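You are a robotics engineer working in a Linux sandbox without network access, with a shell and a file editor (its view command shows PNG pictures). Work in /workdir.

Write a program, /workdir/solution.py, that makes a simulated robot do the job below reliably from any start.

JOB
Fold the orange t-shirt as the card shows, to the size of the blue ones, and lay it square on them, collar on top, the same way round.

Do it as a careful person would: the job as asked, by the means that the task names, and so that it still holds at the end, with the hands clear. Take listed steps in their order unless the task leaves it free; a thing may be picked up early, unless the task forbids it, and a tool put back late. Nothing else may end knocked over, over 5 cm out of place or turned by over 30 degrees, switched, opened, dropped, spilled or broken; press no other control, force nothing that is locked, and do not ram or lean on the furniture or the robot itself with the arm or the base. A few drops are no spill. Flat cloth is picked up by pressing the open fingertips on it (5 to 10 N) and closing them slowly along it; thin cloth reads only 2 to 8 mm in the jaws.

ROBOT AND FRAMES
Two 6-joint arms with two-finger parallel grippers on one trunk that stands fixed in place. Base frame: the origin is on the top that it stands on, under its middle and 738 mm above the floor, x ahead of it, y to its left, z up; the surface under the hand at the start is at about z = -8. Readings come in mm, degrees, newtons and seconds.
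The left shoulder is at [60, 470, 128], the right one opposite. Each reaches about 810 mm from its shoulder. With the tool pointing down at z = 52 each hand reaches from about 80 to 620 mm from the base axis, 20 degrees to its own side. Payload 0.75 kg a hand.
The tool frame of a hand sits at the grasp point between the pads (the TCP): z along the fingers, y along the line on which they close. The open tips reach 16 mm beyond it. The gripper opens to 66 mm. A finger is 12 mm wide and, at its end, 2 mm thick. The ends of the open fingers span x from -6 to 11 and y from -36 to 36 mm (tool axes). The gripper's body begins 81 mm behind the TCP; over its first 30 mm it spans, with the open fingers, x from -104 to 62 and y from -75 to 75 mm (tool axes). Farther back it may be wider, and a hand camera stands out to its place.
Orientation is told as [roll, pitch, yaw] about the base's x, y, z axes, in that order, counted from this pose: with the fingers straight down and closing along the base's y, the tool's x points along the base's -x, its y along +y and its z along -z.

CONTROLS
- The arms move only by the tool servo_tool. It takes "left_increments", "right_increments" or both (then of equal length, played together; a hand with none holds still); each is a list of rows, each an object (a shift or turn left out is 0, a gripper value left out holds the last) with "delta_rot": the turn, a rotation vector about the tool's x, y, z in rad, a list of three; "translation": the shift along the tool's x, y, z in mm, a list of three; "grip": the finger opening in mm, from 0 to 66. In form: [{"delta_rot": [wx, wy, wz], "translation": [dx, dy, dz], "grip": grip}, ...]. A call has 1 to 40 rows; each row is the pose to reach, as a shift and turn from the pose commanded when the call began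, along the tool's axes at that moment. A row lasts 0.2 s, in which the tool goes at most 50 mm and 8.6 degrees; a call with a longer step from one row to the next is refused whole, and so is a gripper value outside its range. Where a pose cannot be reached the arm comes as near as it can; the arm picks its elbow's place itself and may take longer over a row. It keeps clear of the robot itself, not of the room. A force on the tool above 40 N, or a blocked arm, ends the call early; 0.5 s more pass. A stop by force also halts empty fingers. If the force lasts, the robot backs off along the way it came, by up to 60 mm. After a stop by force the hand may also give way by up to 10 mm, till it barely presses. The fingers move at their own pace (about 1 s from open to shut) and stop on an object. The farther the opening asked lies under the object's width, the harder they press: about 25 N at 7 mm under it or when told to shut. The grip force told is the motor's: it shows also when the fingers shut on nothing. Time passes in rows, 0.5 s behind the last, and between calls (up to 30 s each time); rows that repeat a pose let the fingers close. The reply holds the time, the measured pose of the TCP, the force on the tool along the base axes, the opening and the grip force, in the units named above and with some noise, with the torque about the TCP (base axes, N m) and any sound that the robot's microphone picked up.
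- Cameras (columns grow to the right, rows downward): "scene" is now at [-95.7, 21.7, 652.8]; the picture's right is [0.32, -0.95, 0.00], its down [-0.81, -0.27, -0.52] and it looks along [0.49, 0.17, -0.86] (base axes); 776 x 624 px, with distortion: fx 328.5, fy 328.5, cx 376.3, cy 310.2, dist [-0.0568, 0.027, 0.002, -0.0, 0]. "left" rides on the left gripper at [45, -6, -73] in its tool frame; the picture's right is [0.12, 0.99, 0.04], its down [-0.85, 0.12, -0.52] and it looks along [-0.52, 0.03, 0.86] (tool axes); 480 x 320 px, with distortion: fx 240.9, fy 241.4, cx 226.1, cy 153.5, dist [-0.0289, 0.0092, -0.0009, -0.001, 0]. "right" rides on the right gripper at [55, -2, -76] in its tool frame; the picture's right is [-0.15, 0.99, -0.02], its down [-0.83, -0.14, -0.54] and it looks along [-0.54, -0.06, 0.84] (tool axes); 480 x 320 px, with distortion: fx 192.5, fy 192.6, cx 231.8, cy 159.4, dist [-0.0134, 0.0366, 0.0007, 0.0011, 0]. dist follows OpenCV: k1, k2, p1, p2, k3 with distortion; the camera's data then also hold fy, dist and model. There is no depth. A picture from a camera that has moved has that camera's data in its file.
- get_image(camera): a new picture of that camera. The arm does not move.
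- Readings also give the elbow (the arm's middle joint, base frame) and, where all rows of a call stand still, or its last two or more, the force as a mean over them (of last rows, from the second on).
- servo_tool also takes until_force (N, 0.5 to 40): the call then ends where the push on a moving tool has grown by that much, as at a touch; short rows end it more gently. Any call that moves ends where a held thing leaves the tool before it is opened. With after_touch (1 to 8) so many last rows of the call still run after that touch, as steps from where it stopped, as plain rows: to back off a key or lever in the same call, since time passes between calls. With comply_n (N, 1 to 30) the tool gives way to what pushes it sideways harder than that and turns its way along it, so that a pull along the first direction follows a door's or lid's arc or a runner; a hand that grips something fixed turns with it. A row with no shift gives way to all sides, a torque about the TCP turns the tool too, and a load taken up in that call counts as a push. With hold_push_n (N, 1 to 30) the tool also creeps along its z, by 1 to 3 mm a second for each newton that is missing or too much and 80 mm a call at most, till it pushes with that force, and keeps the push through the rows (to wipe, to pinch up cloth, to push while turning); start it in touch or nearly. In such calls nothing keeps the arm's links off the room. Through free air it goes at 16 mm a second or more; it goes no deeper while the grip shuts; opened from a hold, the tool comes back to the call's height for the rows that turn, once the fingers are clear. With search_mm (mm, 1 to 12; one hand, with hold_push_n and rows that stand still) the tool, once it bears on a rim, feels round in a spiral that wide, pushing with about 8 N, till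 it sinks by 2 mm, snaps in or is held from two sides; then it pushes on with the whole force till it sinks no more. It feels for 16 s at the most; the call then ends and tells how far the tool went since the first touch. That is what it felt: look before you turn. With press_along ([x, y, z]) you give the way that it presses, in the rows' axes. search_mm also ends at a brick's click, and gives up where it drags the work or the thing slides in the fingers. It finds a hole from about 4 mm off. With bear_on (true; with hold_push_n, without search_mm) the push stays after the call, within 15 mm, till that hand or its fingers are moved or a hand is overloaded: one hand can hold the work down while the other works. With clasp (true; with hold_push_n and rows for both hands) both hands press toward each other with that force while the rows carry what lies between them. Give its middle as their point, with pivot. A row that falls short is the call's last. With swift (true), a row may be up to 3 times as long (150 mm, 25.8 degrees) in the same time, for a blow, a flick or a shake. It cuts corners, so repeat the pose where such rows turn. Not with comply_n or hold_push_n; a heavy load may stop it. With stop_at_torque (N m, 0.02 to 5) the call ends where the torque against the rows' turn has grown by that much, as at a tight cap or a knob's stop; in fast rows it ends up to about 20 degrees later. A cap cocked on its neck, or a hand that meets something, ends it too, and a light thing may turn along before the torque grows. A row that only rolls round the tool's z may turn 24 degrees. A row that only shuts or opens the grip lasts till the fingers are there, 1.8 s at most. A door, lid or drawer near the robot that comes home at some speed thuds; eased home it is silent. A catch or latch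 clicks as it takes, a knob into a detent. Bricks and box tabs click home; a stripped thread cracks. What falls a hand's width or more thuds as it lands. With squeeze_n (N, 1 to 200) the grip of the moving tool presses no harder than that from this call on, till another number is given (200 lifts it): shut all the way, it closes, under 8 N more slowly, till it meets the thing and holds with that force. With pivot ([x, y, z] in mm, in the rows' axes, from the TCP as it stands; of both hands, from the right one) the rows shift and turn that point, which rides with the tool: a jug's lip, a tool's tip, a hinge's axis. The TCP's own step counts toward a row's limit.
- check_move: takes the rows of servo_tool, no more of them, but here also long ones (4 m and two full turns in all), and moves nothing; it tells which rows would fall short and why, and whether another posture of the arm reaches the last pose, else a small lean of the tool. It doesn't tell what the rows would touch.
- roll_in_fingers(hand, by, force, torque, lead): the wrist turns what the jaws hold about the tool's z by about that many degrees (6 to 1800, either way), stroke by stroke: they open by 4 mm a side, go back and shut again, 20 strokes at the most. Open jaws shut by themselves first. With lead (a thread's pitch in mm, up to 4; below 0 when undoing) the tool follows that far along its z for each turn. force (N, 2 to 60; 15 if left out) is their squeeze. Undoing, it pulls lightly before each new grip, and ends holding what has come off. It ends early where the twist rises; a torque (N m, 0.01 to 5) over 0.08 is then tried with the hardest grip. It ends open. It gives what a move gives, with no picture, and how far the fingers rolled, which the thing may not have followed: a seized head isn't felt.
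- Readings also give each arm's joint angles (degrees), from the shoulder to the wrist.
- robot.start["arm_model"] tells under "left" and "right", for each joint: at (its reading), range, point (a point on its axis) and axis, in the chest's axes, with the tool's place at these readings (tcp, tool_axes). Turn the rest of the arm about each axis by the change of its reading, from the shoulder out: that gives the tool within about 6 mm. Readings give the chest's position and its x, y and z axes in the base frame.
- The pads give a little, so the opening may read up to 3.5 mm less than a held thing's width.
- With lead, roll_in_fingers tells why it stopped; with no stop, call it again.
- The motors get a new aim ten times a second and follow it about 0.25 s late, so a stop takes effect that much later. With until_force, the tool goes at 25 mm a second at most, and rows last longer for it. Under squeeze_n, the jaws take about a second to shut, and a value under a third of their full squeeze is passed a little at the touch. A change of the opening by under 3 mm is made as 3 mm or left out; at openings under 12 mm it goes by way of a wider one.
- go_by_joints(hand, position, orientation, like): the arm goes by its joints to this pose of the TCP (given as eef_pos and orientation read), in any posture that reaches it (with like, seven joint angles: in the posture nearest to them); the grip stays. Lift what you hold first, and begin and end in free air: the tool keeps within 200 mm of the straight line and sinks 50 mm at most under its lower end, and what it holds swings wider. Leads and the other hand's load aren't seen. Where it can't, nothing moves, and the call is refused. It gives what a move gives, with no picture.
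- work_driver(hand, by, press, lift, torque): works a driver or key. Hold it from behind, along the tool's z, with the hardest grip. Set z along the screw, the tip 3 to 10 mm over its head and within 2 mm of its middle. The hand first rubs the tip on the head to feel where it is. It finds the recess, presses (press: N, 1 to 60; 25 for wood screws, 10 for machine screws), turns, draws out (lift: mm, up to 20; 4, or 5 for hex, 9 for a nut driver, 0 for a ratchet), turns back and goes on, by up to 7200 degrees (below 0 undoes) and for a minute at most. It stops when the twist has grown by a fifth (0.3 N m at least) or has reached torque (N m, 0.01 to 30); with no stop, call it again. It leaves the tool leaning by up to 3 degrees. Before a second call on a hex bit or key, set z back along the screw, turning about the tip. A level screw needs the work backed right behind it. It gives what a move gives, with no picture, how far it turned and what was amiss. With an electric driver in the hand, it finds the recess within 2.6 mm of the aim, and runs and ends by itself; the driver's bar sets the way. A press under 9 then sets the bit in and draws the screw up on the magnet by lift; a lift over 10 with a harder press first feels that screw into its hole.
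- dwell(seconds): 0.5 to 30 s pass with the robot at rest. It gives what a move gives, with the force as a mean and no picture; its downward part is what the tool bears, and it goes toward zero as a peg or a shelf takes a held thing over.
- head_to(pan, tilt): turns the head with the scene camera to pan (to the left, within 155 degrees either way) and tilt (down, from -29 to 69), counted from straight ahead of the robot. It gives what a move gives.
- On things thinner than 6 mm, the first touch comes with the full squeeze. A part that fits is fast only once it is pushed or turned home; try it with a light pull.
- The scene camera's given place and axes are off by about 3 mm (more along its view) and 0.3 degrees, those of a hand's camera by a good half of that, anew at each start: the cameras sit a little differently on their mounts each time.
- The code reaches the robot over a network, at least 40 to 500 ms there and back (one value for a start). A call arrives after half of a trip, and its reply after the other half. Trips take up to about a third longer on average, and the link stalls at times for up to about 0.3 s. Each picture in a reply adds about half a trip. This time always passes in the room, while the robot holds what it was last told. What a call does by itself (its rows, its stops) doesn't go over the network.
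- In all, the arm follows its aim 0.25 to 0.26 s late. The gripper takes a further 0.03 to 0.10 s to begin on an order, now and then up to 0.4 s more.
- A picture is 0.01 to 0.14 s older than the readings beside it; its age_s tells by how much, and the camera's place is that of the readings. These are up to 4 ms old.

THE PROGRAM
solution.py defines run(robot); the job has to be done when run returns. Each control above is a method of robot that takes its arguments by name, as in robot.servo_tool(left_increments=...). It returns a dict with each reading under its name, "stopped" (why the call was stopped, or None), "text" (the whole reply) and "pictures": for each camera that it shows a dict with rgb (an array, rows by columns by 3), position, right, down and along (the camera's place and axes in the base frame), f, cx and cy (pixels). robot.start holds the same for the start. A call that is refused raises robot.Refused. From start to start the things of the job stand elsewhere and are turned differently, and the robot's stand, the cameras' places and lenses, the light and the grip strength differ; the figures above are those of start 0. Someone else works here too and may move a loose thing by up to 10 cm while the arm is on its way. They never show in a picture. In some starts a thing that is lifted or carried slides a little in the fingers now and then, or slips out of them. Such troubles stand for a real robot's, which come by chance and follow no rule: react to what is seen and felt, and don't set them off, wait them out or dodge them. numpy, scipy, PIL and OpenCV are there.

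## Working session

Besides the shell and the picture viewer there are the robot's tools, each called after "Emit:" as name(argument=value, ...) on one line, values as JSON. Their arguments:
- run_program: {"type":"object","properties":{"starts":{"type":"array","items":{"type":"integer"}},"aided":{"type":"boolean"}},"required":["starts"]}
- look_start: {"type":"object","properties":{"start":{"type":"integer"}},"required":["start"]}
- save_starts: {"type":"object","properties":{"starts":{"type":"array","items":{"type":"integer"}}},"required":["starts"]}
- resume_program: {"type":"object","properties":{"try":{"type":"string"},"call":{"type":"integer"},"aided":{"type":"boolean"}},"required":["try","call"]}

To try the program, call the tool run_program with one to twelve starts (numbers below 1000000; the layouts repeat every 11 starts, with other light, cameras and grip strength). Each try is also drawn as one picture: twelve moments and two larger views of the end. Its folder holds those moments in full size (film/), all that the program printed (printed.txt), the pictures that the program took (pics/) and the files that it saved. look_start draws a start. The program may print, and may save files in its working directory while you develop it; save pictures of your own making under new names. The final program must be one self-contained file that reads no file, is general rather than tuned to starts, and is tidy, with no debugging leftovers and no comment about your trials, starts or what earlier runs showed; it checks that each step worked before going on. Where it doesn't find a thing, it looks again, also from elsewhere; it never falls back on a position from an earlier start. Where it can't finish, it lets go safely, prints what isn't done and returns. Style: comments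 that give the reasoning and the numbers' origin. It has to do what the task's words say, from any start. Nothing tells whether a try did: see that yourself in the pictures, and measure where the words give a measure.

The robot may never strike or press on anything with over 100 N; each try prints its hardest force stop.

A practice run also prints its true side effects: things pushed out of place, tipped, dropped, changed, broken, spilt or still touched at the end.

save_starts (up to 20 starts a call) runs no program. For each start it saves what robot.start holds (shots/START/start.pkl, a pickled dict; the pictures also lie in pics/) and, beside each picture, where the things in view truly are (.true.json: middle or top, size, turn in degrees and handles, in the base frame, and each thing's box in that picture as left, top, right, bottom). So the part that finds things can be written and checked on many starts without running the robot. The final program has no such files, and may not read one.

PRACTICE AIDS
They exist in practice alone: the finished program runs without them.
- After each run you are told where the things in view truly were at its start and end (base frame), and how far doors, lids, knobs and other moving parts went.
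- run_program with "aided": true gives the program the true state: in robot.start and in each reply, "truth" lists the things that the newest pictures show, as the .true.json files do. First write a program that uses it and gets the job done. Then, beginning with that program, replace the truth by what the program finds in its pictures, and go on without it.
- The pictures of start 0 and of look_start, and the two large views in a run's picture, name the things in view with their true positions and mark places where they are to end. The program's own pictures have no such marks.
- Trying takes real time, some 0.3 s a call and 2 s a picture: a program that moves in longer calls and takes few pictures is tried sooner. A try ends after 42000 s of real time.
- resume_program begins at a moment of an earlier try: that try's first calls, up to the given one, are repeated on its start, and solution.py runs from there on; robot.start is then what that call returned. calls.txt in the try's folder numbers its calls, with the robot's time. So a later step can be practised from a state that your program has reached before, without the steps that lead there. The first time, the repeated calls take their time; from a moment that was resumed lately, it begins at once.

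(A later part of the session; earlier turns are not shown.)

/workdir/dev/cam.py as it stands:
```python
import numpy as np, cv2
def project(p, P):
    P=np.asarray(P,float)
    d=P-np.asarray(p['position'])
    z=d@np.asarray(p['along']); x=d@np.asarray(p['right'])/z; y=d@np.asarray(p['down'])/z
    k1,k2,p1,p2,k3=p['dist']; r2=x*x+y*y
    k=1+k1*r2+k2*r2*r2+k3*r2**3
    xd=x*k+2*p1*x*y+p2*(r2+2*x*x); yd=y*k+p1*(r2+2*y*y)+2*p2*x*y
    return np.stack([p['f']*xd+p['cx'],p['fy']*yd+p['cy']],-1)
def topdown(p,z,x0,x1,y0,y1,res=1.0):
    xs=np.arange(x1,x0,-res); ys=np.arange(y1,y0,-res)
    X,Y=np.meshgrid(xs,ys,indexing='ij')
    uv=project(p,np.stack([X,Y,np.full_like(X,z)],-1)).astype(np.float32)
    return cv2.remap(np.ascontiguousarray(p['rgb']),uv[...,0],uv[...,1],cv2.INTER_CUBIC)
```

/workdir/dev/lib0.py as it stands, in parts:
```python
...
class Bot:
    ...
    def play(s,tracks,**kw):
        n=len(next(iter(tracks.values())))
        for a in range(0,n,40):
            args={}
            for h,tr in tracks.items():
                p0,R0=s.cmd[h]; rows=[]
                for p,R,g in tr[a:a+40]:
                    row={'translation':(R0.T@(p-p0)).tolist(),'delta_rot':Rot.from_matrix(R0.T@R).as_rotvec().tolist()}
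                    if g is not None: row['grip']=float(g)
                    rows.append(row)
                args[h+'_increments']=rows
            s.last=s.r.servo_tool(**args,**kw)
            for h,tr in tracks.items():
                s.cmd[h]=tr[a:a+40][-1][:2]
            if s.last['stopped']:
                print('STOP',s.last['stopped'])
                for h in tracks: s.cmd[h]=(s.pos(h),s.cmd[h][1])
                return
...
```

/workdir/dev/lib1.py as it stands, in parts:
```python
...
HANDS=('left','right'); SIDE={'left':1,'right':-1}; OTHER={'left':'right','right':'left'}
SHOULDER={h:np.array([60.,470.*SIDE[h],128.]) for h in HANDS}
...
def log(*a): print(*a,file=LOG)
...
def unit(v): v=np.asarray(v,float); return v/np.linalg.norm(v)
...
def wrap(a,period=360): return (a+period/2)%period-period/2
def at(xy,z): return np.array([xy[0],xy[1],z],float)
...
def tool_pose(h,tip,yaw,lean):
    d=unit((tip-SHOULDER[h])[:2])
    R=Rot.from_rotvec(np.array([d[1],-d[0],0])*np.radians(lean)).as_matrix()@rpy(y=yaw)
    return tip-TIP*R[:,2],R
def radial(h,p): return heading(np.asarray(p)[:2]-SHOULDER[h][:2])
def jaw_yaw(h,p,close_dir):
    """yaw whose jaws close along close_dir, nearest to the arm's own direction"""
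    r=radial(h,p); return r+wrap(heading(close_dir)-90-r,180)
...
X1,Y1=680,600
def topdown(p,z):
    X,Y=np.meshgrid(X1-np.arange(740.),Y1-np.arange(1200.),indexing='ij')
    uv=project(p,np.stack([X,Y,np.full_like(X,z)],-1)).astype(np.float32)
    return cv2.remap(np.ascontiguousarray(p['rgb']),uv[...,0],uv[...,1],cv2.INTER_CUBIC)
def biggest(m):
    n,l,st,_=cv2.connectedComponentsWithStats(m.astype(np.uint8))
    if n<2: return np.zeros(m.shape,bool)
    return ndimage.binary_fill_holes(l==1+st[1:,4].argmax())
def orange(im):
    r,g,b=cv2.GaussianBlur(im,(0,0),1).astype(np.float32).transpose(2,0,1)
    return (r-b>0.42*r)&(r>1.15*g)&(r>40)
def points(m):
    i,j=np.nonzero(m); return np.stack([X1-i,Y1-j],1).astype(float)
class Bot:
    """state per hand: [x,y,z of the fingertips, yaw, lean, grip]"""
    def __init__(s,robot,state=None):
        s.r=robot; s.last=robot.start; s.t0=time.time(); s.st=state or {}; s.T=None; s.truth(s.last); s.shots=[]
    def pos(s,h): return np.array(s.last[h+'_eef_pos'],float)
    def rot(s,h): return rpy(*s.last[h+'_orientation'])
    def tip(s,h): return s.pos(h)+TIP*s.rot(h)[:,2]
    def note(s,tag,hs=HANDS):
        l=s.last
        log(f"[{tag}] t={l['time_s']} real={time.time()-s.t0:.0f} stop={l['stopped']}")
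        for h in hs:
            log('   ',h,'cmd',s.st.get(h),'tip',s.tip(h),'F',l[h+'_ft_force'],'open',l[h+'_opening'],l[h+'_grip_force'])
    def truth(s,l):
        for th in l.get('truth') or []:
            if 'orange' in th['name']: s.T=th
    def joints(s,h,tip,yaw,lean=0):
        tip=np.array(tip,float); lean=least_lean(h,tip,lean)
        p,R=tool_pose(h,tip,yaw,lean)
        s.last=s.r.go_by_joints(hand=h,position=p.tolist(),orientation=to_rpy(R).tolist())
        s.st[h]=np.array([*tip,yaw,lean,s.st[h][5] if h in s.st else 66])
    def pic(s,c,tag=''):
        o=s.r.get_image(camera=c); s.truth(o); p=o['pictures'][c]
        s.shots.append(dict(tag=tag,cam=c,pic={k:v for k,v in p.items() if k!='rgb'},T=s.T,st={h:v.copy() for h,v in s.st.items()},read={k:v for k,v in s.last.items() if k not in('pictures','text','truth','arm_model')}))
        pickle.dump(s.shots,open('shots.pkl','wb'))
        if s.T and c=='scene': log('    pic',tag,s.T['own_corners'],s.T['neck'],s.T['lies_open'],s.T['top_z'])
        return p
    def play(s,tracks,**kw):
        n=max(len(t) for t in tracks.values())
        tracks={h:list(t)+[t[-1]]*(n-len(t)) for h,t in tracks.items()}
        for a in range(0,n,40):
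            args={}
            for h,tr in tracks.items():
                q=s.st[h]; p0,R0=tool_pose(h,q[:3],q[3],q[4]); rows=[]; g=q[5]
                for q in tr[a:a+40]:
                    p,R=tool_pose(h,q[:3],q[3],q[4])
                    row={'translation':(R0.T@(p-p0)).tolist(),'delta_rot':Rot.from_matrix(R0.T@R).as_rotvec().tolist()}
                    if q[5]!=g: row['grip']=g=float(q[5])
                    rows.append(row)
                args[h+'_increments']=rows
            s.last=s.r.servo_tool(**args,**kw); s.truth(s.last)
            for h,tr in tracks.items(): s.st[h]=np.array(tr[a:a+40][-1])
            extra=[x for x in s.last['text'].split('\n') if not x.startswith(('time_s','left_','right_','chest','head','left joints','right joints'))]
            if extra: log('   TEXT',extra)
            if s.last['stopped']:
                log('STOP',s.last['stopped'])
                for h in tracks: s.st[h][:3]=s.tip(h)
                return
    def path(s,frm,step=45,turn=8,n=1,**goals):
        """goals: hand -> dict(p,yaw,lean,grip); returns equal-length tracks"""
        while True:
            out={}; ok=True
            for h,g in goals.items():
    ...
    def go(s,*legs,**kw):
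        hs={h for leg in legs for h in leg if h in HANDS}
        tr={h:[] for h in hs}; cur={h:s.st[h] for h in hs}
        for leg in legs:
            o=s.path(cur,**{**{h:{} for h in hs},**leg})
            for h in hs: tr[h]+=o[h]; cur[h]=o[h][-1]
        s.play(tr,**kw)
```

```bash
cd /workdir; ls runs/005_start6; paste -s -d' \n' <(tail -n +5 runs/005_start6/log.txt | grep -v pic) | sed 's/stop=None//; s/  */ /g' | head -60
```

```text
calls.txt
film
film.png
log.txt
pics
printed.txt
shots.pkl
solution.py
[above] t=9.0 real=7 left cmd [480. 0. 25. -48.2 13. 40. ] tip [479.3 4.4 16.6] F [-5.7, 6.6, 2.7] open 40.0 0.1
[press] t=10.2 real=9 left cmd [480. 0. 5. -48.2 13. 40. ] tip [479.9 3.6 -0.7] F [1.2, -0.9, 4.3] open 40.0 0.0
[press] t=11.1 real=9 left cmd [480. 0. 0. -48.2 13. 40. ] tip [479.7 3.5 -3.9] F [4.5, -5.3, 10.3] open 39.9 0.0
[press] t=11.9 real=10 left cmd [480. 0. -5. -48.2 13. 40. ] tip [479.9 3.4 -3.9] F [6.5, -6.4, 15.0] open 39.9 0.1
[press] t=12.8 real=11 left cmd [480. 0. -10. -48.2 13. 40. ] tip [480. 3.3 -3.9] F [1.3, -2.0, 19.3] open 39.9 0.1
[press] t=13.6 real=11 left cmd [480. 0. -15. -48.2 13. 40. ] tip [480.2 3.3 -3.8] F [-3.2, 2.9, 23.4] open 39.9 0.1
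[press] t=14.4 real=12 left cmd [480. 0. -20. -48.2 13. 40. ] tip [480.3 3.3 -3.8] F [-5.9, 6.1, 28.4] open 39.9 0.0
[press] t=15.3 real=13 left cmd [480. 0. -25. -48.2 13. 40. ] tip [480.6 3.2 -3.6] F [-7.3, 7.2, 33.2] open 39.9 0.0
[press] t=16.5 real=15 left cmd [480. 0. -15. -48.2 13. 40. ] tip [480.7 3. -3.5] F [-19.8, 22.3, 18.6] open 40.0 0.1
[shut] t=19.1 real=17 left cmd [480. 0. -15. -48.2 13. 0. ] tip [495.1 17.6 -4.9] F [0.7, 4.2, 22.0] open 0.0 23.5
[above] t=23.1 real=20 left cmd [120. 60. 25. -81.7 0. 40. ] tip [119.2 60.7 22.1] F [0.4, -2.4, 3.5] open 40.0 0.1
[press] t=24.4 real=22 left cmd [120. 60. 5. -81.7 0. 40. ] tip [119.2 60.6 3.9] F [-0.7, -2.3, 4.5] open 40.0 0.0
[press] t=25.2 real=22 left cmd [120. 60. 0. -81.7 0. 40. ] tip [119.3 61.1 -1.5] F [0.3, -0.8, 5.3] open 40.0 0.0
[press] t=26.0 real=23 left cmd [120. 60. -5. -81.7 0. 40. ] tip [119.3 61.3 -5.7] F [1.0, -1.1, 8.7] open 40.0 0.0
[press] t=26.9 real=23 left cmd [120. 60. -10. -81.7 0. 40. ] tip [119.4 61.2 -5.7] F [0.0, 0.2, 19.7] open 40.0 0.1
[press] t=27.7 real=24 left cmd [120. 60. -15. -81.7 0. 40. ] tip [119.4 61.1 -5.6] F [-1.5, 6.5, 28.6] open 40.0 0.3
 TEXT ['stops so far: 1, the hardest at 45 N', 'stopped in row 1 (left hand): the force on the tool passed its limit at 45 N (the readings are from after the stop); the commanded pose is now the measured one'] STOP stopped in row 1 (left hand): the force on the tool passed its limit at 45 N (the readings are from after the stop); the commanded pose is now the measured one
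[press] t=28.9 real=25 stop=stopped in row 1 (left hand): the force on the tool passed its limit at 45 N (the readings are from after the stop); the commanded pose is now the measured one left cmd [119.4 61. -5.7 -81.7 0. 40. ] tip [119.4 61. -5.7] F [-1.8, 1.9, 1.2] open 39.9 0.1
 TEXT ['stops so far: 2, the hardest at 48 N', 'stopped in row 2 (left hand): the force on the tool passed its limit at 48 N (the readings are from after the stop); the commanded pose is now the measured one'] STOP stopped in row 2 (left hand): the force on the tool passed its limit at 48 N (the readings are from after the stop); the commanded pose is now the measured one
[press] t=30.2 real=26 stop=stopped in row 2 (left hand): the force on the tool passed its limit at 48 N (the readings are from after the stop); the commanded pose is now the measured one left cmd [119.6 60.8 -5.7 -81.7 0. 40. ] tip [119.6 60.8 -5.7] F [-1.3, 3.1, 0.1] open 39.9 0.0
 TEXT ['stops so far: 2, the hardest at 48 N'] [above] t=34.3 real=29 
 left cmd [480. 160. 25. -36.4 0. 40. ] tip [475.8 171.8 26.1] F [1.2, -0.3, 3.8] open 40.0 0.2 TEXT ['stops so far: 2, the hardest at 48 N']
[press] t=35.9 real=31 left cmd [480. 160. -15. -36.4 0. 40. ] tip [476.1 171.7 -4.3] F [-0.4, 0.6, 19.8] open 40.1 0.5
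 TEXT ['stops so far: 2, the hardest at 48 N'] [above] t=39.8 real=35 
 left cmd [140. 240. 25. -70.8 0. 40. ] tip [135.2 238.9 31.8] F [1.3, -1.1, 4.0] open 40.0 0.1 TEXT ['stops so far: 2, the hardest at 48 N']
[press] t=41.4 real=37 left cmd [140. 240. -15. -70.8 0. 40. ] tip [134.8 238.3 -4.7] F [-1.8, 6.5, 39.2] open 40.0 0.0
 TEXT ['stops so far: 2, the hardest at 48 N'] [above] t=44.6 real=40 
 left cmd [330. 200. 25. -45. 0. 40.] tip [326.1 206.1 29. ] F [2.8, 0.2, 4.8] open 40.0 0.0 TEXT ['stops so far: 2, the hardest at 48 N']
[press] t=46.4 real=42 left cmd [330. 200. -15. -45. 0. 40.] tip [325.7 205.8 -4.3] F [-3.6, 2.9, 21.8] open 40.1 0.7
 TEXT ['stops so far: 2, the hardest at 48 N'] [above] t=50.4 real=46 
 left cmd [ 140. -150. 25. -82.6 12. 40. ] tip [ 146.7 -149.7 27.3] F [-3.7, 22.5, -1.6] open 40.0 0.1 TEXT ['stops so far: 2, the hardest at 48 N']
[press] t=52.1 real=48 left cmd [ 140. -150. -15. -82.6 12. 40. ] tip [ 147.3 -151.5 -5.3] F [0.6, -1.7, 12.0] open 40.0 0.2
 TEXT ['stops so far: 2, the hardest at 48 N'] [above] t=57.1 real=53 
 left cmd [490. 330. 25. -18. 0. 40.] tip [478.6 343.7 25.2] F [1.9, -1.0, 4.2] open 40.0 0.2 TEXT ['stops so far: 2, the hardest at 48 N']
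[press] t=58.8 real=55 left cmd [490. 330. -15. -18. 0. 40.] tip [479.2 342.6 -3.8] F [-6.5, 1.8, 26.6] open 40.0 0.1
 TEXT ['stops so far: 2, the hardest at 48 N'] [back] t=61.4 real=58 
 left cmd [330. 430. 250. 0. 0. 40.] tip [319. 436.3 246.8] F [7.4, -0.2, 3.0] open 40.0 0.0 TEXT ['stops so far: 2, the hardest at 48 N']
[above] t=65.4 real=61 right cmd [480. 0. 25. 48.2 13. 40. ] tip [479.2 -2.7 13.5] F [-14.5, -16.2, 0.9] open 40.0 0.1
 TEXT ['stops so far: 2, the hardest at 48 N'] [press] t=66.7 real=63 
 right cmd [480. 0. 5. 48.2 13. 40. ] tip [481.6 -0.4 -1. ] F [1.7, 1.8, 5.6] open 40.0 0.1 TEXT ['stops so far: 2, the hardest at 48 N']
[press] t=67.5 real=64 right cmd [480. 0. 0. 48.2 13. 40. ] tip [481.6 -0.1 -1.1] F [8.7, 9.0, 14.1] open 39.9 0.0
 TEXT ['stops so far: 2, the hardest at 48 N'] [press] t=68.3 real=65 
 right cmd [480. 0. -5. 48.2 13. 40. ] tip [481.7 -0. -1.1] F [-0.9, 0.0, 17.1] open 40.0 0.0 TEXT ['stops so far: 2, the hardest at 48 N']
[press] t=69.2 real=65 right cmd [480. 0. -10. 48.2 13. 40. ] tip [481.7 0.1 -1.1] F [2.7, 2.1, 22.1] open 39.9 0.0
 TEXT ['stops so far: 2, the hardest at 48 N'] [press] t=70.0 real=66 
 right cmd [480. 0. -15. 48.2 13. 40. ] tip [481.8 0.3 -1.1] F [-0.6, -2.7, 25.5] open 39.9 0.1 TEXT ['stops so far: 2, the hardest at 48 N']
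[press] t=70.8 real=67 right cmd [480. 0. -20. 48.2 13. 40. ] tip [481.9 0.2 -1.3] F [-1.6, -2.3, 30.6] open 40.0 0.0
 TEXT ['stops so far: 2, the hardest at 48 N'] [press] t=71.7 real=68 
 right cmd [480. 0. -25. 48.2 13. 40. ] tip [482. 0.4 -1.3] F [-13.2, -15.8, 32.9] open 40.0 0.1 TEXT ['stops so far: 2, the hardest at 48 N']
[press] t=72.9 real=70 right cmd [480. 0. -15. 48.2 13. 40. ] tip [482.1 0.7 -1.2] F [0.8, -1.0, 24.3] open 40.0 0.1
 TEXT ['stops so far: 2, the hardest at 48 N'] [shut] t=75.5 real=72 
 right cmd [480. 0. -15. 48.2 13. 0. ] tip [475.3 8.6 -0.9] F [-3.9, -1.8, 20.1] open 0.0 26.0 TEXT ['stops so far: 2, the hardest at 48 N']
[above] t=79.5 real=76 right cmd [120. -60. 25. 81.7 0. 40. ] tip [125. -58.9 23.9] F [0.0, 1.7, 4.7] open 40.0 0.1
 TEXT ['stops so far: 2, the hardest at 48 N'] [press] t=80.8 real=78 
 right cmd [120. -60. 5. 81.7 0. 40. ] tip [125. -60. 3.7] F [0.5, 3.4, 4.4] open 40.0 0.2 TEXT ['stops so far: 2, the hardest at 48 N']
[press] t=81.6 real=78 right cmd [120. -60. 0. 81.7 0. 40. ] tip [124.8 -60. -1.9] F [-0.4, 3.1, 4.4] open 40.0 0.0
 TEXT ['stops so far: 2, the hardest at 48 N'] [press] t=82.4 real=79 
 right cmd [120. -60. -5. 81.7 0. 40. ] tip [125.1 -59.3 -4.6] F [-0.4, -1.1, 12.1] open 39.9 0.1 TEXT ['stops so far: 2, the hardest at 48 N']
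[press] t=83.3 real=80 right cmd [120. -60. -10. 81.7 0. 40. ] tip [125.1 -59.1 -4.7] F [0.2, -4.4, 22.8] open 39.9 0.0
 TEXT ['stops so far: 2, the hardest at 48 N'] [press] t=84.1 real=81 
```

```bash
cd /workdir; cat > dev/util.py <<'E'
import pickle,glob,cv2,numpy as np,json,sys,os
sys.path.insert(0,'/workdir/dev')
from cam import *
from scipy.spatial.transform import Rotation as Rot
np.set_printoptions(precision=1,suppress=True,linewidth=200)
DOWN=np.diag([-1.,1.,-1.])
def rpy(r=0,p=0,y=0): return Rot.from_euler('xyz',[r,p,y],degrees=True).as_matrix()@DOWN
def shots(d):
    S=pickle.load(open(d+'/shots.pkl','rb'))
    fs=sorted(f for f in glob.glob(d+'/pics/*.png') if not os.path.basename(f).startswith('000'))
    fs=fs[len(fs)-len(S):]
    for s,f in zip(S,fs):
        assert s['cam'] in os.path.basename(f),(f,s['cam'])
        s['file']=f
    return S
def load(s):
    p=dict(s['pic']); p['rgb']=cv2.imread(s['file'])[:,:,::-1].copy(); return p
def grid(ims,n,out='/workdir/pics/a.png'):
    h=max(i.shape[0] for i in ims); w=max(i.shape[1] for i in ims)
    ims=[np.pad(i,((0,h-i.shape[0]),(0,w-i.shape[1]),(0,0))) for i in ims]
    ims+= [np.zeros_like(ims[0])]*(-len(ims)%n)
    cv2.imwrite(out,np.vstack([np.hstack(ims[k:k+n]) for k in range(0,len(ims),n)])[:,:,::-1])
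def label(im,t,sc=.45):
    im=np.ascontiguousarray(im); cv2.putText(im,t,(3,14),0,sc,(0,0,0),3); cv2.putText(im,t,(3,14),0,sc,(0,255,0),1); return im
E
python3 - <<'E'
import sys; sys.path.insert(0,'dev')
from util import *
ims=[]
for st in (6,7,4,9):
    S=shots(f'runs/005_start{st}'); row=[]
    for s in S:
        if s['tag'].startswith('press'):
            h=s['tag'].split()[1]; r=s['read']; R=rpy(*r[h+'_orientation']); tip=np.array(r[h+'_eef_pos'])+16*R[:,2]
            if st in(7,9): print(st,h,s['st'][h],tip-s['st'][h][:3],round(tip[2],1),r[h+'_ft_force'][2],bool(r['stopped']))
            p=load(s); c=project(p,tip); x0,y0=int(c[0])-25,int(c[1])-25
            im=cv2.resize(p['rgb'][y0:y0+50,x0:x0+50],None,fx=3,fy=3,interpolation=cv2.INTER_CUBIC)
            for k in(-1,1):
                u=(project(p,tip+k*21*R[:,1])-[x0,y0]+.5)*3-.5; cv2.circle(im,(int(u[0]),int(u[1])),2,(255,0,0),-1)
            row.append(label(im,f"{h[0]} {tip[0]:.0f},{tip[1]:.0f}",.35))
    ims+=(row+[np.zeros_like(row[0])]*12)[:12]
grid(ims,12)
E
grep -A1 -E "shut|back" runs/005_start[749]/log.txt | grep cmd
```

```text
7 left [480.    0.  -25.  -48.2  13.   40. ] [ 1.6 -0.1 18. ] -7.0 27.1 False
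7 left [480.  160.  -25.  -36.4   0.   40. ] [-0.2  2.1 18.1] -6.9 33.0 False
7 left [141.1 242.4  -7.5 -70.8   0.   40. ] [0. 0. 0.] -7.5 -0.8 True
7 left [ 140.  -150.   -15.   -82.6   12.    40. ] [ 4.1 -0.2  3.1] -11.9 11.3 False
7 left [490. 330. -15. -18.   0.  40.] [0.4 0.5 9.2] -5.8 20.3 False
7 right [480.    0.  -25.   48.2  13.   40. ] [ 1.4 -0.2 21.4] -3.6 31.0 False
7 right [118.2 -59.9  -4.3  81.7   0.   40. ] [0. 0. 0.] -4.3 0.6 True
7 right [ 480.  -160.   -15.    36.4    0.    40. ] [ -2.9 -11.8   9.5] -5.5 21.7 False
7 right [ 134.1 -239.4   -4.8   70.8    0.    40. ] [0. 0. 0.] -4.8 -0.4 True
7 right [ 330. -200.  -15.   45.    0.   40.] [ 3.3 -8.4  9.7] -5.3 32.0 False
7 right [ 490. -330.  -15.   18.    0.   40.] [ -5.9 -18.1   9.6] -5.4 30.1 False
9 left [480.    0.  -25.  -48.2  13.   40. ] [-1.7 -1.1 22.7] -2.3 32.0 False
9 left [118.9  59.8  -1.7 -81.7   0.   40. ] [0. 0. 0.] -1.7 0.4 True
9 left [480.  160.  -15.  -36.4   0.   40. ] [  6.4 -21.1  12.8] -2.2 20.3 False
9 left [330.  -40.  -15.  -62.1   0.   40. ] [ -6.4 -14.5  13.1] -1.9 16.0 False
9 left [ 140.  -150.   -15.   -82.6   12.    40. ] [-11.3  -4.3  13.4] -1.6 14.5 False
9 left [490. 330. -15. -18.   0.  40.] [ 13.7 -22.8  12.9] -2.1 34.4 False
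9 right [474.3   0.1  -0.1  48.2  13.   40. ] [0. 0. 0.] -0.1 -2.2 True
9 right [121.8 -71.   -0.4  81.7   0.   40. ] [0. 0. 0.] -0.4 2.3 True
9 right [ 480.  -160.   -15.    36.4    0.    40. ] [ 6.7 39.5 13.1] -1.9 13.8 False
9 right [ 155.9 -233.6   -1.5   70.8    0.    40. ] [0. 0. 0.] -1.5 0.1 True
9 right [330.   40.  -15.   62.1   0.   40. ] [-33.6  19.5  14.5] -0.5 10.0 False
9 right [ 490. -330.  -15.   18.    0.   40.] [ 9.6 41.3 12.8] -2.2 21.5 False
runs/005_start4/log.txt-    left cmd [464.5 -11.4   1.5 -48.2  13.    0. ] tip [464.5 -11.4   1.5] F [-1.8, 3.3, 0.4] open 4.8 0.0
runs/005_start4/log.txt-    left cmd [330. 430. 250.   0.   0.  40.] tip [350.7 422.3 240.9] F [8.7, -1.7, 3.7] open 40.0 0.1
runs/005_start4/log.txt-    right cmd [480.    0.  -15.   48.2  13.    0. ] tip [497.3 -13.6   1.1] F [1.2, -3.8, 13.7] open 0.0 26.2
runs/005_start4/log.txt-    right cmd [ 330. -430.  250.    0.    0.   40.] tip [ 317.  -426.9  246.5] F [8.0, 0.9, 5.3] open 40.0 0.0
runs/005_start7/log.txt-    left cmd [480.    0.  -15.  -48.2  13.    0. ] tip [496.5  14.2  -7.2] F [-10.3, 15.3, 12.4] open 0.0 17.6
runs/005_start7/log.txt-    left cmd [330. 430. 250.   0.   0.  40.] tip [336.2 422.8 246.2] F [8.4, -0.8, 2.9] open 40.0 0.1
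runs/005_start7/log.txt-    right cmd [480.    0.  -15.   48.2  13.    0. ] tip [497.4 -13.3  -4.6] F [-0.2, -5.8, 19.6] open 0.0 17.7
runs/005_start7/log.txt-    right cmd [ 330. -430.  250.    0.    0.   40.] tip [ 324.8 -444.3  239.6] F [8.5, 1.3, 3.8] open 40.0 0.0
runs/005_start9/log.txt-    left cmd [480.    0.  -15.  -48.2  13.    0. ] tip [479.5  -2.7  -2.9] F [-3.0, 3.6, 18.6] open 0.0 19.6
runs/005_start9/log.txt-    left cmd [330. 430. 250.   0.   0.  40.] tip [354.4 422.9 238.5] F [9.4, -1.4, 4.3] open 40.0 0.0
runs/005_start9/log.txt-    right cmd [480.    0.  -15.   48.2  13.    0. ] tip [464.9  16.3  -0.2] F [0.1, 3.8, 13.0] open 0.0 19.6
runs/005_start9/log.txt-    right cmd [ 330. -430.  250.    0.    0.   40.] tip [ 353.4 -415.1  241.4] F [8.4, 1.2, 3.2] open 40.0 0.0
```

View /workdir/pics/a.png

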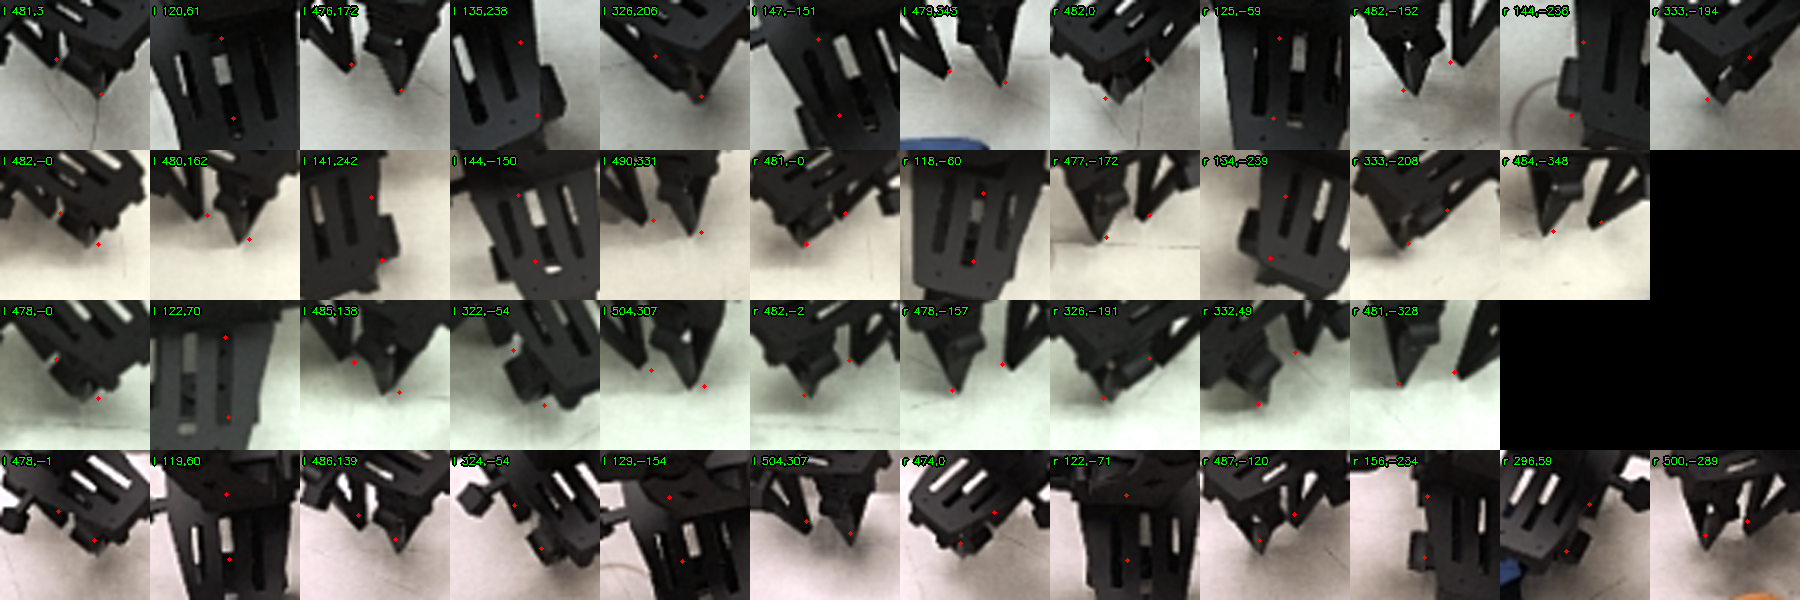

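```bash
cd /workdir; python3 - <<'E'
s=open('dev/lib1.py').read()
s=s.replace("s.truth(s.last); s.shots=[]","s.truth(s.last); s.shots=[]; s.table={}; s.cmd={h:tool_pose(h,q[:3],q[3],q[4]) for h,q in s.st.items()}")
s=s.replace("        s.st[h]=np.array([*tip,yaw,lean,","        s.cmd[h]=(p,R)\n        s.st[h]=np.array([*tip,yaw,lean,")
s=s.replace("p0,R0=tool_pose(h,q[:3],q[3],q[4]); rows=[]","p0,R0=s.cmd[h]; rows=[]")
s=s.replace("                args[h+'_increments']=rows\n","                args[h+'_increments']=rows; s.cmd[h]=(p,R)\n")
s=s.replace("for h in tracks: s.st[h][:3]=s.tip(h)\n","""for h in tracks:
                    s.cmd[h]=(s.pos(h),s.rot(h)); t=s.tip(h); d=unit((t-SHOULDER[h])[:2]); z=s.rot(h)[:,2]
                    lean=np.degrees(np.arctan2(z[:2]@d,-z[2])); R=tool_pose(h,t,0,lean)[1].T@s.rot(h)
                    yaw=-np.degrees(np.arctan2(R[1,0],R[0,0])); r=radial(h,t)
                    s.st[h][:5]=[*t,r+wrap(yaw-r),lean]
""")
s=s.replace("'left joints','right joints'","'left joints','right joints','stops so'")
s+='''
def ray(p,uv):
    K=np.array([[p['f'],0,p['cx']],[0,p['fy'],p['cy']],[0,0,1.]])
    x,y=cv2.undistortPoints(np.array([[uv]],float),K,np.asarray(p['dist'],float))[0,0]
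    return np.asarray(p['along'])+x*np.asarray(p['right'])+y*np.asarray(p['down'])
def frontview(p,x):
    Z,Y=np.meshgrid(700-np.arange(720.),Y1-np.arange(1200.),indexing='ij')
    uv=project(p,np.stack([np.full_like(Y,x),Y,Z],-1)).astype(np.float32)
    return cv2.remap(np.ascontiguousarray(p['rgb']),uv[...,0],uv[...,1],cv2.INTER_LINEAR)
def blue(im):
    r,g,b=cv2.GaussianBlur(im,(0,0),1).astype(np.float32).transpose(2,0,1)
    return (b-r>0.22*b)&(b>50)
def stiff(h,p): return 3.5e5/np.sum((np.asarray(p)[:2]-SHOULDER[h][:2])**2)
def park_goal(h): return dict(p=[300,440*SIDE[h],230],yaw=0,lean=0)
def setup(b):
    for h in HANDS: b.joints(h,[300,440*SIDE[h],230],0)
    b.r.head_to(pan=0,tilt=54); p=b.pic('scene','empty')
    im=topdown(p,-5); O=biggest(orange(im)); B=biggest(blue(im))
    free=ndimage.distance_transform_edt(~(O|B))
    b.pile=points(biggest(blue(topdown(p,25))))
    g={}
    for h in HANDS:
        c=[(x,y*SIDE[h]) for x,y in[(440,170),(470,170),(470,260),(330,170),(130,170),(130,130),(470,330)]]
        g[h]=max(c,key=lambda q:min(60,free[X1-q[0],Y1-q[1]]))
    b.go({h:dict(p=at(g[h],130),yaw=radial(h,g[h]),grip=40) for h in HANDS},{h:dict(p=at(g[h],20)) for h in HANDS},{**{h:dict(p=at(g[h],-12)) for h in HANDS},'step':10})
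    for h in HANDS: b.table[h]=b.tip(h)[2]
    b.note('touch'); b.z=np.mean(list(b.table.values()))
    b.go({h:dict(dp=[0,0,130]) for h in HANDS},{h:park_goal(h) for h in HANDS})
    return p
def cloth(b,tag,dz=4):
    im=topdown(b.pic('scene',tag),b.z+dz); return points(biggest(orange(im)))
def tip_grasp(P,tip,depth=22):
    d=np.linalg.norm(P-tip,axis=1); out=unit(tip-P[d<50].mean(0))
    return tip-depth*out,out
def pinch(b,opening=60,press=3,**g):
    """g: hand -> (xy, closing direction)"""
    b.go({h:dict(p=at(p,110),yaw=jaw_yaw(h,p,d),lean=0,grip=opening) for h,(p,d) in g.items()},{h:dict(p=at(p,b.table[h]+40),lean=0) for h,(p,d) in g.items()})
    b.note('hover',g); aim={}
    for h,(p,d) in g.items():
        e=p-b.tip(h)[:2]; aim[h]=p+0.7*e
    def low(h,o):
        R=b.cmd[h][1]; return at(aim[h],b.table[h]-press/stiff(h,aim[h])+abs(R[2,1])*o/2+6*abs(R[2,0]))
    b.go({**{h:dict(p=low(h,opening)) for h in g},'n':3},{},*[{h:dict(p=low(h,o),grip=o) for h in g} for o in np.linspace(opening,0,6)[1:]],{},{},{h:dict(dp=[0,0,25]) for h in g})
    b.note('pinched',g)
def let_go(b,*hs,park=True):
    legs=[{**{h:dict(grip=45) for h in hs},'n':3},{h:dict(dp=[0,25*SIDE[h],70]) for h in hs}]
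    if park: legs.append({h:park_goal(h) for h in hs})
    b.go(*legs)
def hang_length(b,h,tag):
    p=b.pic('scene',tag); t=b.tip(h)
    m=orange(frontview(p,t[0])); m[:int(700-t[2]+60)]=0; m[:,:int(Y1-t[1]-150)]=0; m[:,int(Y1-t[1]+150):]=0; m[:700-400]=0
    i,j=np.nonzero(biggest(m)); L=t[2]-(700-i.max()); log('hang',L)
    return L
def shake(h,n=2,a=35):
    return [{**{k:dict(dp=[0,0,d]) for k in h},'step':140,'turn':25} for d in [-2*a,2*a]*n]
'''
open('dev/lib1.py','w').write(s)
import pickle
print({pickle.load(open(f'shots/{i}/start.pkl','rb'))['pictures']['scene']['cx']:i for i in range(20)})
open('dev/ids.py','w').write('IDS='+repr({(lambda p:(p['f'],p['cx']))(pickle.load(open(f'shots/{i}/start.pkl','rb'))['pictures']['scene']):i for i in range(20)})+"\ndef start_id(robot):\n    p=robot.start['pictures']['scene']; return IDS.get((p['f'],p['cx']),-1)\n")
E
cat dev/lib1.py dev/ids.py > solution.py; cat >> solution.py <<'E'
def run(robot):
    b=Bot(robot); sid=start_id(robot); p=setup(b)
    N='left' if b.pile[:,1].mean()<0 else 'right'; F=OTHER[N]; s=SIDE[N]
    edge=(b.pile[:,1]*s).max(); y0=s*max(0,edge+220); log('edge',edge,'y0',y0)
    c=points(biggest(orange(topdown(p,35)))).mean(0)
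    b.go({N:dict(p=at(c,140),yaw=radial(N,c),grip=50)},{N:dict(p=at(c,b.z+45)),'step':30},{N:dict(ramp=0),'n':4},{},{},{N:dict(dp=[0,0,200])},
         {N:dict(p=[330,10*s,440],yaw=radial(N,[330,0]),lean=45)})
    b.note('up')
    if sid%2: b.go(*shake([N]),swift=True)
    L=hang_length(b,N,'hang1')
    b.go({N:dict(p=[330,-30*s,L+10])},{N:dict(p=[330,200*s,max(L-190,60)],yaw=radial(N,[330,200*s]),lean=10),'step':35})
    P=cloth(b,'trail1'); q,out=tip_grasp(P,P[np.argmin(P[:,1]*s)])
    pinch(b,**{F:(q,[-out[1],out[0]])}); b.pic(F)
    let_go(b,N)
    b.go({F:dict(p=[300,60*s,590],yaw=radial(F,[300,60*s]),lean=60)})
    if sid%2: b.go(*shake([F]),swift=True)
    b.note('up2'); L=hang_length(b,F,'hang2')
    b.go({F:dict(p=[300,170*s,L+10])},{F:dict(p=[300,-90*s,max(L-200,60)],lean=20),'step':35})
    P=cloth(b,'trail2'); q,out=tip_grasp(P,P[np.argmax(P[:,1]*s)])
    pinch(b,**{N:(q,[-out[1],out[0]])}); b.pic(N)
    w=(L-60)/2
    def both(x,z,w,**k): return {h:dict(p=[x,y0+SIDE[h]*w,z],yaw=-80*SIDE[h],lean=0,**k) for h in HANDS}
    b.go({N:dict(dp=[0,0,150])},both(400,380,w)); b.note('diag'); b.pic('scene','diag')
    b.go(*shake(HANDS),swift=True); b.pic('scene','diag shaken')
    b.go(both(500,320,w),{**both(230,50,w),'step':40}); b.note('laid')
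    let_go(b,*HANDS)
    P=cloth(b,'diag laid')
    # third corner and one of the ends
    ends={h:P[np.argmax(P[:,1]*SIDE[h]-0.3*P[:,0])] for h in HANDS}
    third=P[np.argmax(P[:,0])]
    keep=max(HANDS,key=lambda h:np.linalg.norm(ends[h]-third))
    g={keep:tip_grasp(P,ends[keep]),OTHER[keep]:tip_grasp(P,third)}
    w=np.linalg.norm(g['left'][0]-g['right'][0])/2; log('w',w)
    pinch(b,**{h:(q,[-o[1],o[0]]) for h,(q,o) in g.items()})
    b.go({h:dict(dp=[0,0,150]) for h in HANDS},both(380,470,w)); b.note('edge'); b.pic('scene','edge')
    b.go(both(380,470,w+15)); b.note('wider'); b.pic('scene','wider')
    b.go(*shake(HANDS),swift=True); b.pic('scene','edge shaken')
    b.go(both(500,400,w+10),{**both(200,40,w+10),'step':40}); b.note('laid')
    let_go(b,*HANDS)
    P=cloth(b,'edge laid'); b.note('end')
E
```

```text
{376.3: 0, 381.0: 1, 367.2: 2, 369.3: 3, 391.4: 4, 394.2: 5, 386.9: 6, 400.6: 7, 403.1: 8, 386.6: 9, 374.0: 10, 381.7: 11, 376.8: 12, 408.8: 13, 390.3: 14, 400.0: 15, 401.7: 16, 401.4: 17, 386.0: 18, 379.8: 19}
```

Emit:
run_program(starts=[0,1,2,3,4,5,6,7,8,9,10,17], aided=true)

```text
start 0: the program ran to its end; ended at 101 s after 39 calls; force stops 0; side effects: none; picture: runs/006_start0/film.png
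truly, at the start (base frame, mm): orange t-shirt middle [190.0, 219.0, 20.0], its own corners (two of the hem, then the upper outer ends) [[198.0, 168.0, -7.0], [168.0, 226.0, -7.0], [128.0, 282.0, -7.0], [256.0, 182.0, -7.0]], the middle of its top edge [175.0, 274.0, 13.0], 20% lying open; folded blue t-shirt middle [224.0, -185.0, 21.0]; folded blue t-shirt middle [230.0, -190.0, 1.0]; clothes peg box middle [790.0, -413.0, 42.0], turned -90.0 degrees
truly, at the end (base frame, mm): orange t-shirt middle [248.0, 130.0, 4.0], its own corners (two of the hem, then the upper outer ends) [[374.0, -24.0, -7.0], [211.0, -82.0, 12.0], [253.0, 220.0, 18.0], [353.0, 282.0, -7.0]], the middle of its top edge [145.0, 230.0, -4.0], 58% lying open; folded blue t-shirt middle [224.0, -185.0, 21.0]; folded blue t-shirt middle [230.0, -190.0, 1.0]

start 1: the program ran to its end; ended at 110 s after 41 calls; force stops 0; side effects: none; picture: runs/006_start1/film.png
truly, at the start (base frame, mm): orange t-shirt middle [172.0, 118.0, 26.0], its own corners (two of the hem, then the upper outer ends) [[178.0, 66.0, -1.0], [150.0, 126.0, -2.0], [113.0, 183.0, -2.0], [237.0, 78.0, -2.0]], the middle of its top edge [159.0, 173.0, 19.0], 20% lying open; folded blue t-shirt middle [262.0, -213.0, 27.0]; folded blue t-shirt middle [269.0, -219.0, 7.0]; clothes peg box middle [763.0, -483.0, 47.0], turned -94.0 degrees
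truly, at the end (base frame, mm): orange t-shirt middle [235.0, 159.0, 6.0], its own corners (two of the hem, then the upper outer ends) [[368.0, -29.0, -1.0], [380.0, 274.0, 5.0], [220.0, 378.0, 9.0], [233.0, -34.0, -2.0]], the middle of its top edge [241.0, 170.0, 3.0], 56% lying open; folded blue t-shirt middle [267.0, -216.0, 7.0]; folded blue t-shirt middle [254.0, -187.0, 25.0]

start 2: the program ran to its end; ended at 103 s after 39 calls; force stops 0; side effects: none; picture: runs/006_start2/film.png
truly, at the start (base frame, mm): orange t-shirt middle [322.0, -84.0, 22.0], its own corners (two of the hem, then the upper outer ends) [[342.0, -37.0, -5.0], [336.0, -102.0, -6.0], [341.0, -170.0, -6.0], [286.0, -18.0, -6.0]], the middle of its top edge [306.0, -139.0, 15.0], 20% lying open; folded blue t-shirt middle [297.0, 303.0, 23.0]; folded blue t-shirt middle [289.0, 306.0, 3.0]
truly, at the end (base frame, mm): orange t-shirt middle [261.0, -47.0, 10.0], its own corners (two of the hem, then the upper outer ends) [[486.0, 70.0, 3.0], [350.0, -109.0, -5.0], [250.0, -162.0, -1.0], [175.0, 98.0, 4.0]], the middle of its top edge [213.0, -157.0, 26.0], 40% lying open; folded blue t-shirt middle [297.0, 303.0, 23.0]; folded blue t-shirt middle [289.0, 306.0, 3.0]

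start 3: the program crashed; ended at 52 s after 18 calls; force stops 0; side effects: cp tee is still touched; picture: runs/006_start3/film.png
truly, at the start (base frame, mm): orange t-shirt middle [327.0, -115.0, 22.0], its own corners (two of the hem, then the upper outer ends) [[343.0, -65.0, -5.0], [344.0, -131.0, -6.0], [356.0, -198.0, -6.0], [284.0, -52.0, -6.0]], the middle of its top edge [318.0, -171.0, 15.0], 20% lying open; folded blue t-shirt middle [337.0, 285.0, 23.0]; folded blue t-shirt middle [329.0, 287.0, 3.0]
truly, at the end (base frame, mm): orange t-shirt middle [293.0, -77.0, 352.0], its own corners (two of the hem, then the upper outer ends) [[297.0, -59.0, 567.0], [258.0, -40.0, 355.0], [243.0, -104.0, 128.0], [237.0, -62.0, 313.0]], the middle of its top edge [350.0, -104.0, 195.0], 10% lying open
Traceback (most recent call last):
  File "solution.py", line 217, in run
    b.go({F:dict(p=[300,170*s,L+10])},{F:dict(p=[300,-90*s,max(L-200,60)],lean=20),'step':35})
    ~~~~^^^^^^^^^^^^^^^^^^^^^^^^^^^^^^^^^^^^^^^^^^^^^^^^^^^^^^^^^^^^^^^^^^^^^^^^^^^^^^^^^^^^^^
  File "solution.py", line 139, in go
    o=s.path(cur,**{**{h:{} for h in hs},**leg})
  File "solution.py", line 124, in path
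    if l is None: raise ValueError(f'{h} cannot reach {b}')
                  ^^^^^^^^^^^^^^^^^^^^^^^^^^^^^^^^^^^^^^^^^
ValueError: left cannot reach [ 300.  -170.   584.   -65.6   89.     0. ]

start 4: the program ran to its end; ended at 97 s after 39 calls; force stops 0; side effects: none; picture: runs/006_start4/film.png
truly, at the start (base frame, mm): orange t-shirt middle [270.0, 207.0, 26.0], its own corners (two of the hem, then the upper outer ends) [[267.0, 156.0, -1.0], [251.0, 219.0, -2.0], [224.0, 282.0, -2.0], [327.0, 157.0, -2.0]], the middle of its top edge [267.0, 264.0, 19.0], 20% lying open; clothes peg box middle [752.0, -453.0, 47.0], turned -96.0 degrees; folded blue t-shirt middle [133.0, -166.0, 27.0]; folded blue t-shirt middle [140.0, -170.0, 7.0]
truly, at the end (base frame, mm): orange t-shirt middle [327.0, 164.0, 4.0], its own corners (two of the hem, then the upper outer ends) [[131.0, -9.0, 4.0], [385.0, -28.0, -1.0], [422.0, 189.0, -2.0], [207.0, 314.0, 33.0]], the middle of its top edge [399.0, 337.0, -1.0], 80% lying open; folded blue t-shirt middle [133.0, -166.0, 27.0]; folded blue t-shirt middle [140.0, -170.0, 7.0]

start 5: the program ran to its end; ended at 95 s after 41 calls; force stops 0; side effects: none; picture: runs/006_start5/film.png
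truly, at the start (base frame, mm): orange t-shirt middle [314.0, -116.0, 19.0], its own corners (two of the hem, then the upper outer ends) [[317.0, -65.0, -8.0], [334.0, -128.0, -9.0], [362.0, -190.0, -8.0], [257.0, -67.0, -8.0]], the middle of its top edge [318.0, -173.0, 12.0], 21% lying open; folded blue t-shirt middle [357.0, 276.0, 20.0]; folded blue t-shirt middle [356.0, 284.0, 0.0]
truly, at the end (base frame, mm): orange t-shirt middle [258.0, -71.0, 0.0], its own corners (two of the hem, then the upper outer ends) [[209.0, 135.0, -1.0], [241.0, 50.0, 17.0], [130.0, -288.0, 3.0], [423.0, 12.0, -5.0]], the middle of its top edge [346.0, -216.0, -8.0], 56% lying open; folded blue t-shirt middle [357.0, 276.0, 20.0]; folded blue t-shirt middle [356.0, 284.0, 0.0]

start 6: the program ran to its end; ended at 99 s after 39 calls; force stops 0; side effects: none; picture: runs/006_start6/film.png
truly, at the start (base frame, mm): orange t-shirt middle [270.0, 3.0, 24.0], its own corners (two of the hem, then the upper outer ends) [[277.0, 54.0, -3.0], [289.0, -11.0, -4.0], [312.0, -75.0, -3.0], [217.0, 57.0, -3.0]], the middle of its top edge [270.0, -54.0, 17.0], 20% lying open; folded blue t-shirt middle [293.0, 385.0, 25.0]; folded blue t-shirt middle [287.0, 390.0, 5.0]
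truly, at the end (base frame, mm): orange t-shirt middle [218.0, 98.0, 7.0], its own corners (two of the hem, then the upper outer ends) [[434.0, 229.0, -3.0], [217.0, 188.0, 14.0], [241.0, -42.0, -1.0], [179.0, 160.0, 28.0]], the middle of its top edge [195.0, -18.0, 8.0], 38% lying open; folded blue t-shirt middle [293.0, 385.0, 25.0]; folded blue t-shirt middle [287.0, 390.0, 5.0]

start 7: the program ran to its end; ended at 124 s after 41 calls; force stops 0; side effects: none; picture: runs/006_start7/film.png
truly, at the start (base frame, mm): orange t-shirt middle [252.0, 54.0, 23.0], its own corners (two of the hem, then the upper outer ends) [[249.0, 2.0, -5.0], [232.0, 66.0, -5.0], [205.0, 128.0, -5.0], [309.0, 4.0, -5.0]], the middle of its top edge [248.0, 111.0, 16.0], 20% lying open; folding card middle [693.0, -21.0, 127.0], turned -84.0 degrees; folded blue t-shirt middle [310.0, -434.0, 24.0]; folded blue t-shirt middle [318.0, -436.0, 4.0]
truly, at the end (base frame, mm): orange t-shirt middle [254.0, 14.0, 3.0], its own corners (two of the hem, then the upper outer ends) [[390.0, -179.0, -4.0], [143.0, -228.0, 9.0], [265.0, 81.0, -1.0], [414.0, 152.0, -5.0]], the middle of its top edge [203.0, 192.0, 7.0], 64% lying open; folded blue t-shirt middle [310.0, -434.0, 24.0]; folded blue t-shirt middle [318.0, -436.0, 4.0]; flower pot middle [636.0, 605.0, 40.0], turned -32.0 degrees

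start 8: the program ran to its end; ended at 89 s after 39 calls; force stops 0; side effects: none; picture: runs/006_start8/film.png
truly, at the start (base frame, mm): orange t-shirt middle [264.0, 207.0, 28.0], its own corners (two of the hem, then the upper outer ends) [[238.0, 163.0, 0.0], [252.0, 227.0, 0.0], [256.0, 295.0, 0.0], [292.0, 137.0, 0.0]], the middle of its top edge [286.0, 260.0, 21.0], 20% lying open; clothes peg box middle [742.0, -438.0, 49.0], turned -97.0 degrees; folded blue t-shirt middle [187.0, -200.0, 29.0]; folded blue t-shirt middle [191.0, -207.0, 9.0]; folding card middle [674.0, 180.0, 132.0], turned -88.0 degrees
truly, at the end (base frame, mm): orange t-shirt middle [323.0, 140.0, 5.0], its own corners (two of the hem, then the upper outer ends) [[510.0, -53.0, 2.0], [505.0, 236.0, 0.0], [310.0, 320.0, 3.0], [213.0, -48.0, 24.0]], the middle of its top edge [169.0, 204.0, 16.0], 80% lying open; folded blue t-shirt middle [187.0, -200.0, 29.0]; folded blue t-shirt middle [191.0, -207.0, 9.0]

start 9: the program ran to its end; ended at 106 s after 41 calls; force stops 1, the hardest at 41 N; side effects: none; picture: runs/006_start9/film.png
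truly, at the start (base frame, mm): orange t-shirt middle [308.0, -261.0, 26.0], its own corners (two of the hem, then the upper outer ends) [[343.0, -224.0, -2.0], [316.0, -283.0, -2.0], [296.0, -349.0, -2.0], [296.0, -186.0, -2.0]], the middle of its top edge [274.0, -307.0, 19.0], 20% lying open; folded blue t-shirt middle [266.0, 215.0, 27.0]; folded blue t-shirt middle [258.0, 213.0, 7.0]
truly, at the end (base frame, mm): orange t-shirt middle [246.0, -145.0, 9.0], its own corners (two of the hem, then the upper outer ends) [[403.0, 48.0, -1.0], [218.0, 4.0, 12.0], [221.0, -271.0, 6.0], [371.0, -233.0, -2.0]], the middle of its top edge [186.0, -242.0, 1.0], 56% lying open; folded blue t-shirt middle [266.0, 215.0, 27.0]; folded blue t-shirt middle [258.0, 213.0, 7.0]

start 10: the program crashed; ended at 46 s after 16 calls; force stops 0; side effects: cp tee is still touched; picture: runs/006_start10/film.png
truly, at the start (base frame, mm): orange t-shirt middle [298.0, -19.0, 26.0], its own corners (two of the hem, then the upper outer ends) [[311.0, 31.0, -1.0], [315.0, -34.0, -2.0], [330.0, -101.0, -2.0], [252.0, 41.0, -2.0]], the middle of its top edge [291.0, -75.0, 19.0], 20% lying open; folded blue t-shirt middle [422.0, 362.0, 27.0]; folded blue t-shirt middle [413.0, 362.0, 7.0]
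truly, at the end (base frame, mm): orange t-shirt middle [306.0, -86.0, 343.0], its own corners (two of the hem, then the upper outer ends) [[306.0, -65.0, 564.0], [310.0, 1.0, 352.0], [352.0, -145.0, 135.0], [296.0, -24.0, 278.0]], the middle of its top edge [271.0, -60.0, 188.0], 12% lying open
Traceback (most recent call last):
  File "solution.py", line 217, in run
    b.go({F:dict(p=[300,170*s,L+10])},{F:dict(p=[300,-90*s,max(L-200,60)],lean=20),'step':35})
    ~~~~^^^^^^^^^^^^^^^^^^^^^^^^^^^^^^^^^^^^^^^^^^^^^^^^^^^^^^^^^^^^^^^^^^^^^^^^^^^^^^^^^^^^^^
  File "solution.py", line 139, in go
    o=s.path(cur,**{**{h:{} for h in hs},**leg})
  File "solution.py", line 124, in path
    if l is None: raise ValueError(f'{h} cannot reach {b}')
                  ^^^^^^^^^^^^^^^^^^^^^^^^^^^^^^^^^^^^^^^^^
ValueError: left cannot reach [ 300.  -170.   563.8  -65.6   89.     0. ]

start 17: the program crashed; ended at 74 s after 30 calls; force stops 0; side effects: none; picture: runs/006_start17/film.png
truly, at the start (base frame, mm): orange t-shirt middle [270.0, 3.0, 24.0], its own corners (two of the hem, then the upper outer ends) [[277.0, 54.0, -3.0], [289.0, -11.0, -4.0], [312.0, -75.0, -3.0], [217.0, 57.0, -3.0]], the middle of its top edge [270.0, -54.0, 17.0], 20% lying open; folded blue t-shirt middle [293.0, 385.0, 25.0]; folded blue t-shirt middle [287.0, 390.0, 5.0]
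truly, at the end (base frame, mm): orange t-shirt middle [395.0, 154.0, 17.0], its own corners (two of the hem, then the upper outer ends) [[200.0, 208.0, 4.0], [472.0, 237.0, 39.0], [386.0, 41.0, -3.0], [473.0, 199.0, -3.0]], the middle of its top edge [329.0, 92.0, 11.0], 24% lying open; folded blue t-shirt middle [293.0, 385.0, 25.0]; folded blue t-shirt middle [287.0, 390.0, 5.0]
Traceback (most recent call last):
  File "solution.py", line 233, in run
    pinch(b,**{h:(q,[-o[1],o[0]]) for h,(q,o) in g.items()})
    ~~~~~^^^^^^^^^^^^^^^^^^^^^^^^^^^^^^^^^^^^^^^^^^^^^^^^^^^
  File "solution.py", line 178, in pinch
    b.go({h:dict(p=at(p,110),yaw=jaw_yaw(h,p,d),lean=0,grip=opening) for h,(p,d) in g.items()},{h:dict(p=at(p,b.table[h]+40),lean=0) for h,(p,d) in g.items()})
    ~~~~^^^^^^^^^^^^^^^^^^^^^^^^^^^^^^^^^^^^^^^^^^^^^^^^^^^^^^^^^^^^^^^^^^^^^^^^^^^^^^^^^^^^^^^^^^^^^^^^^^^^^^^^^^^^^^^^^^^^^^^^^^^^^^^^^^^^^^^^^^^^^^^^^^^^^^^
  File "solution.py", line 139, in go
    o=s.path(cur,**{**{h:{} for h in hs},**leg})
  File "solution.py", line 124, in path
    if l is None: raise ValueError(f'{h} cannot reach {b}')
                  ^^^^^^^^^^^^^^^^^^^^^^^^^^^^^^^^^^^^^^^^^
ValueError: right cannot reach [512.  199.6 110.    3.5   0.   45. ]
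```

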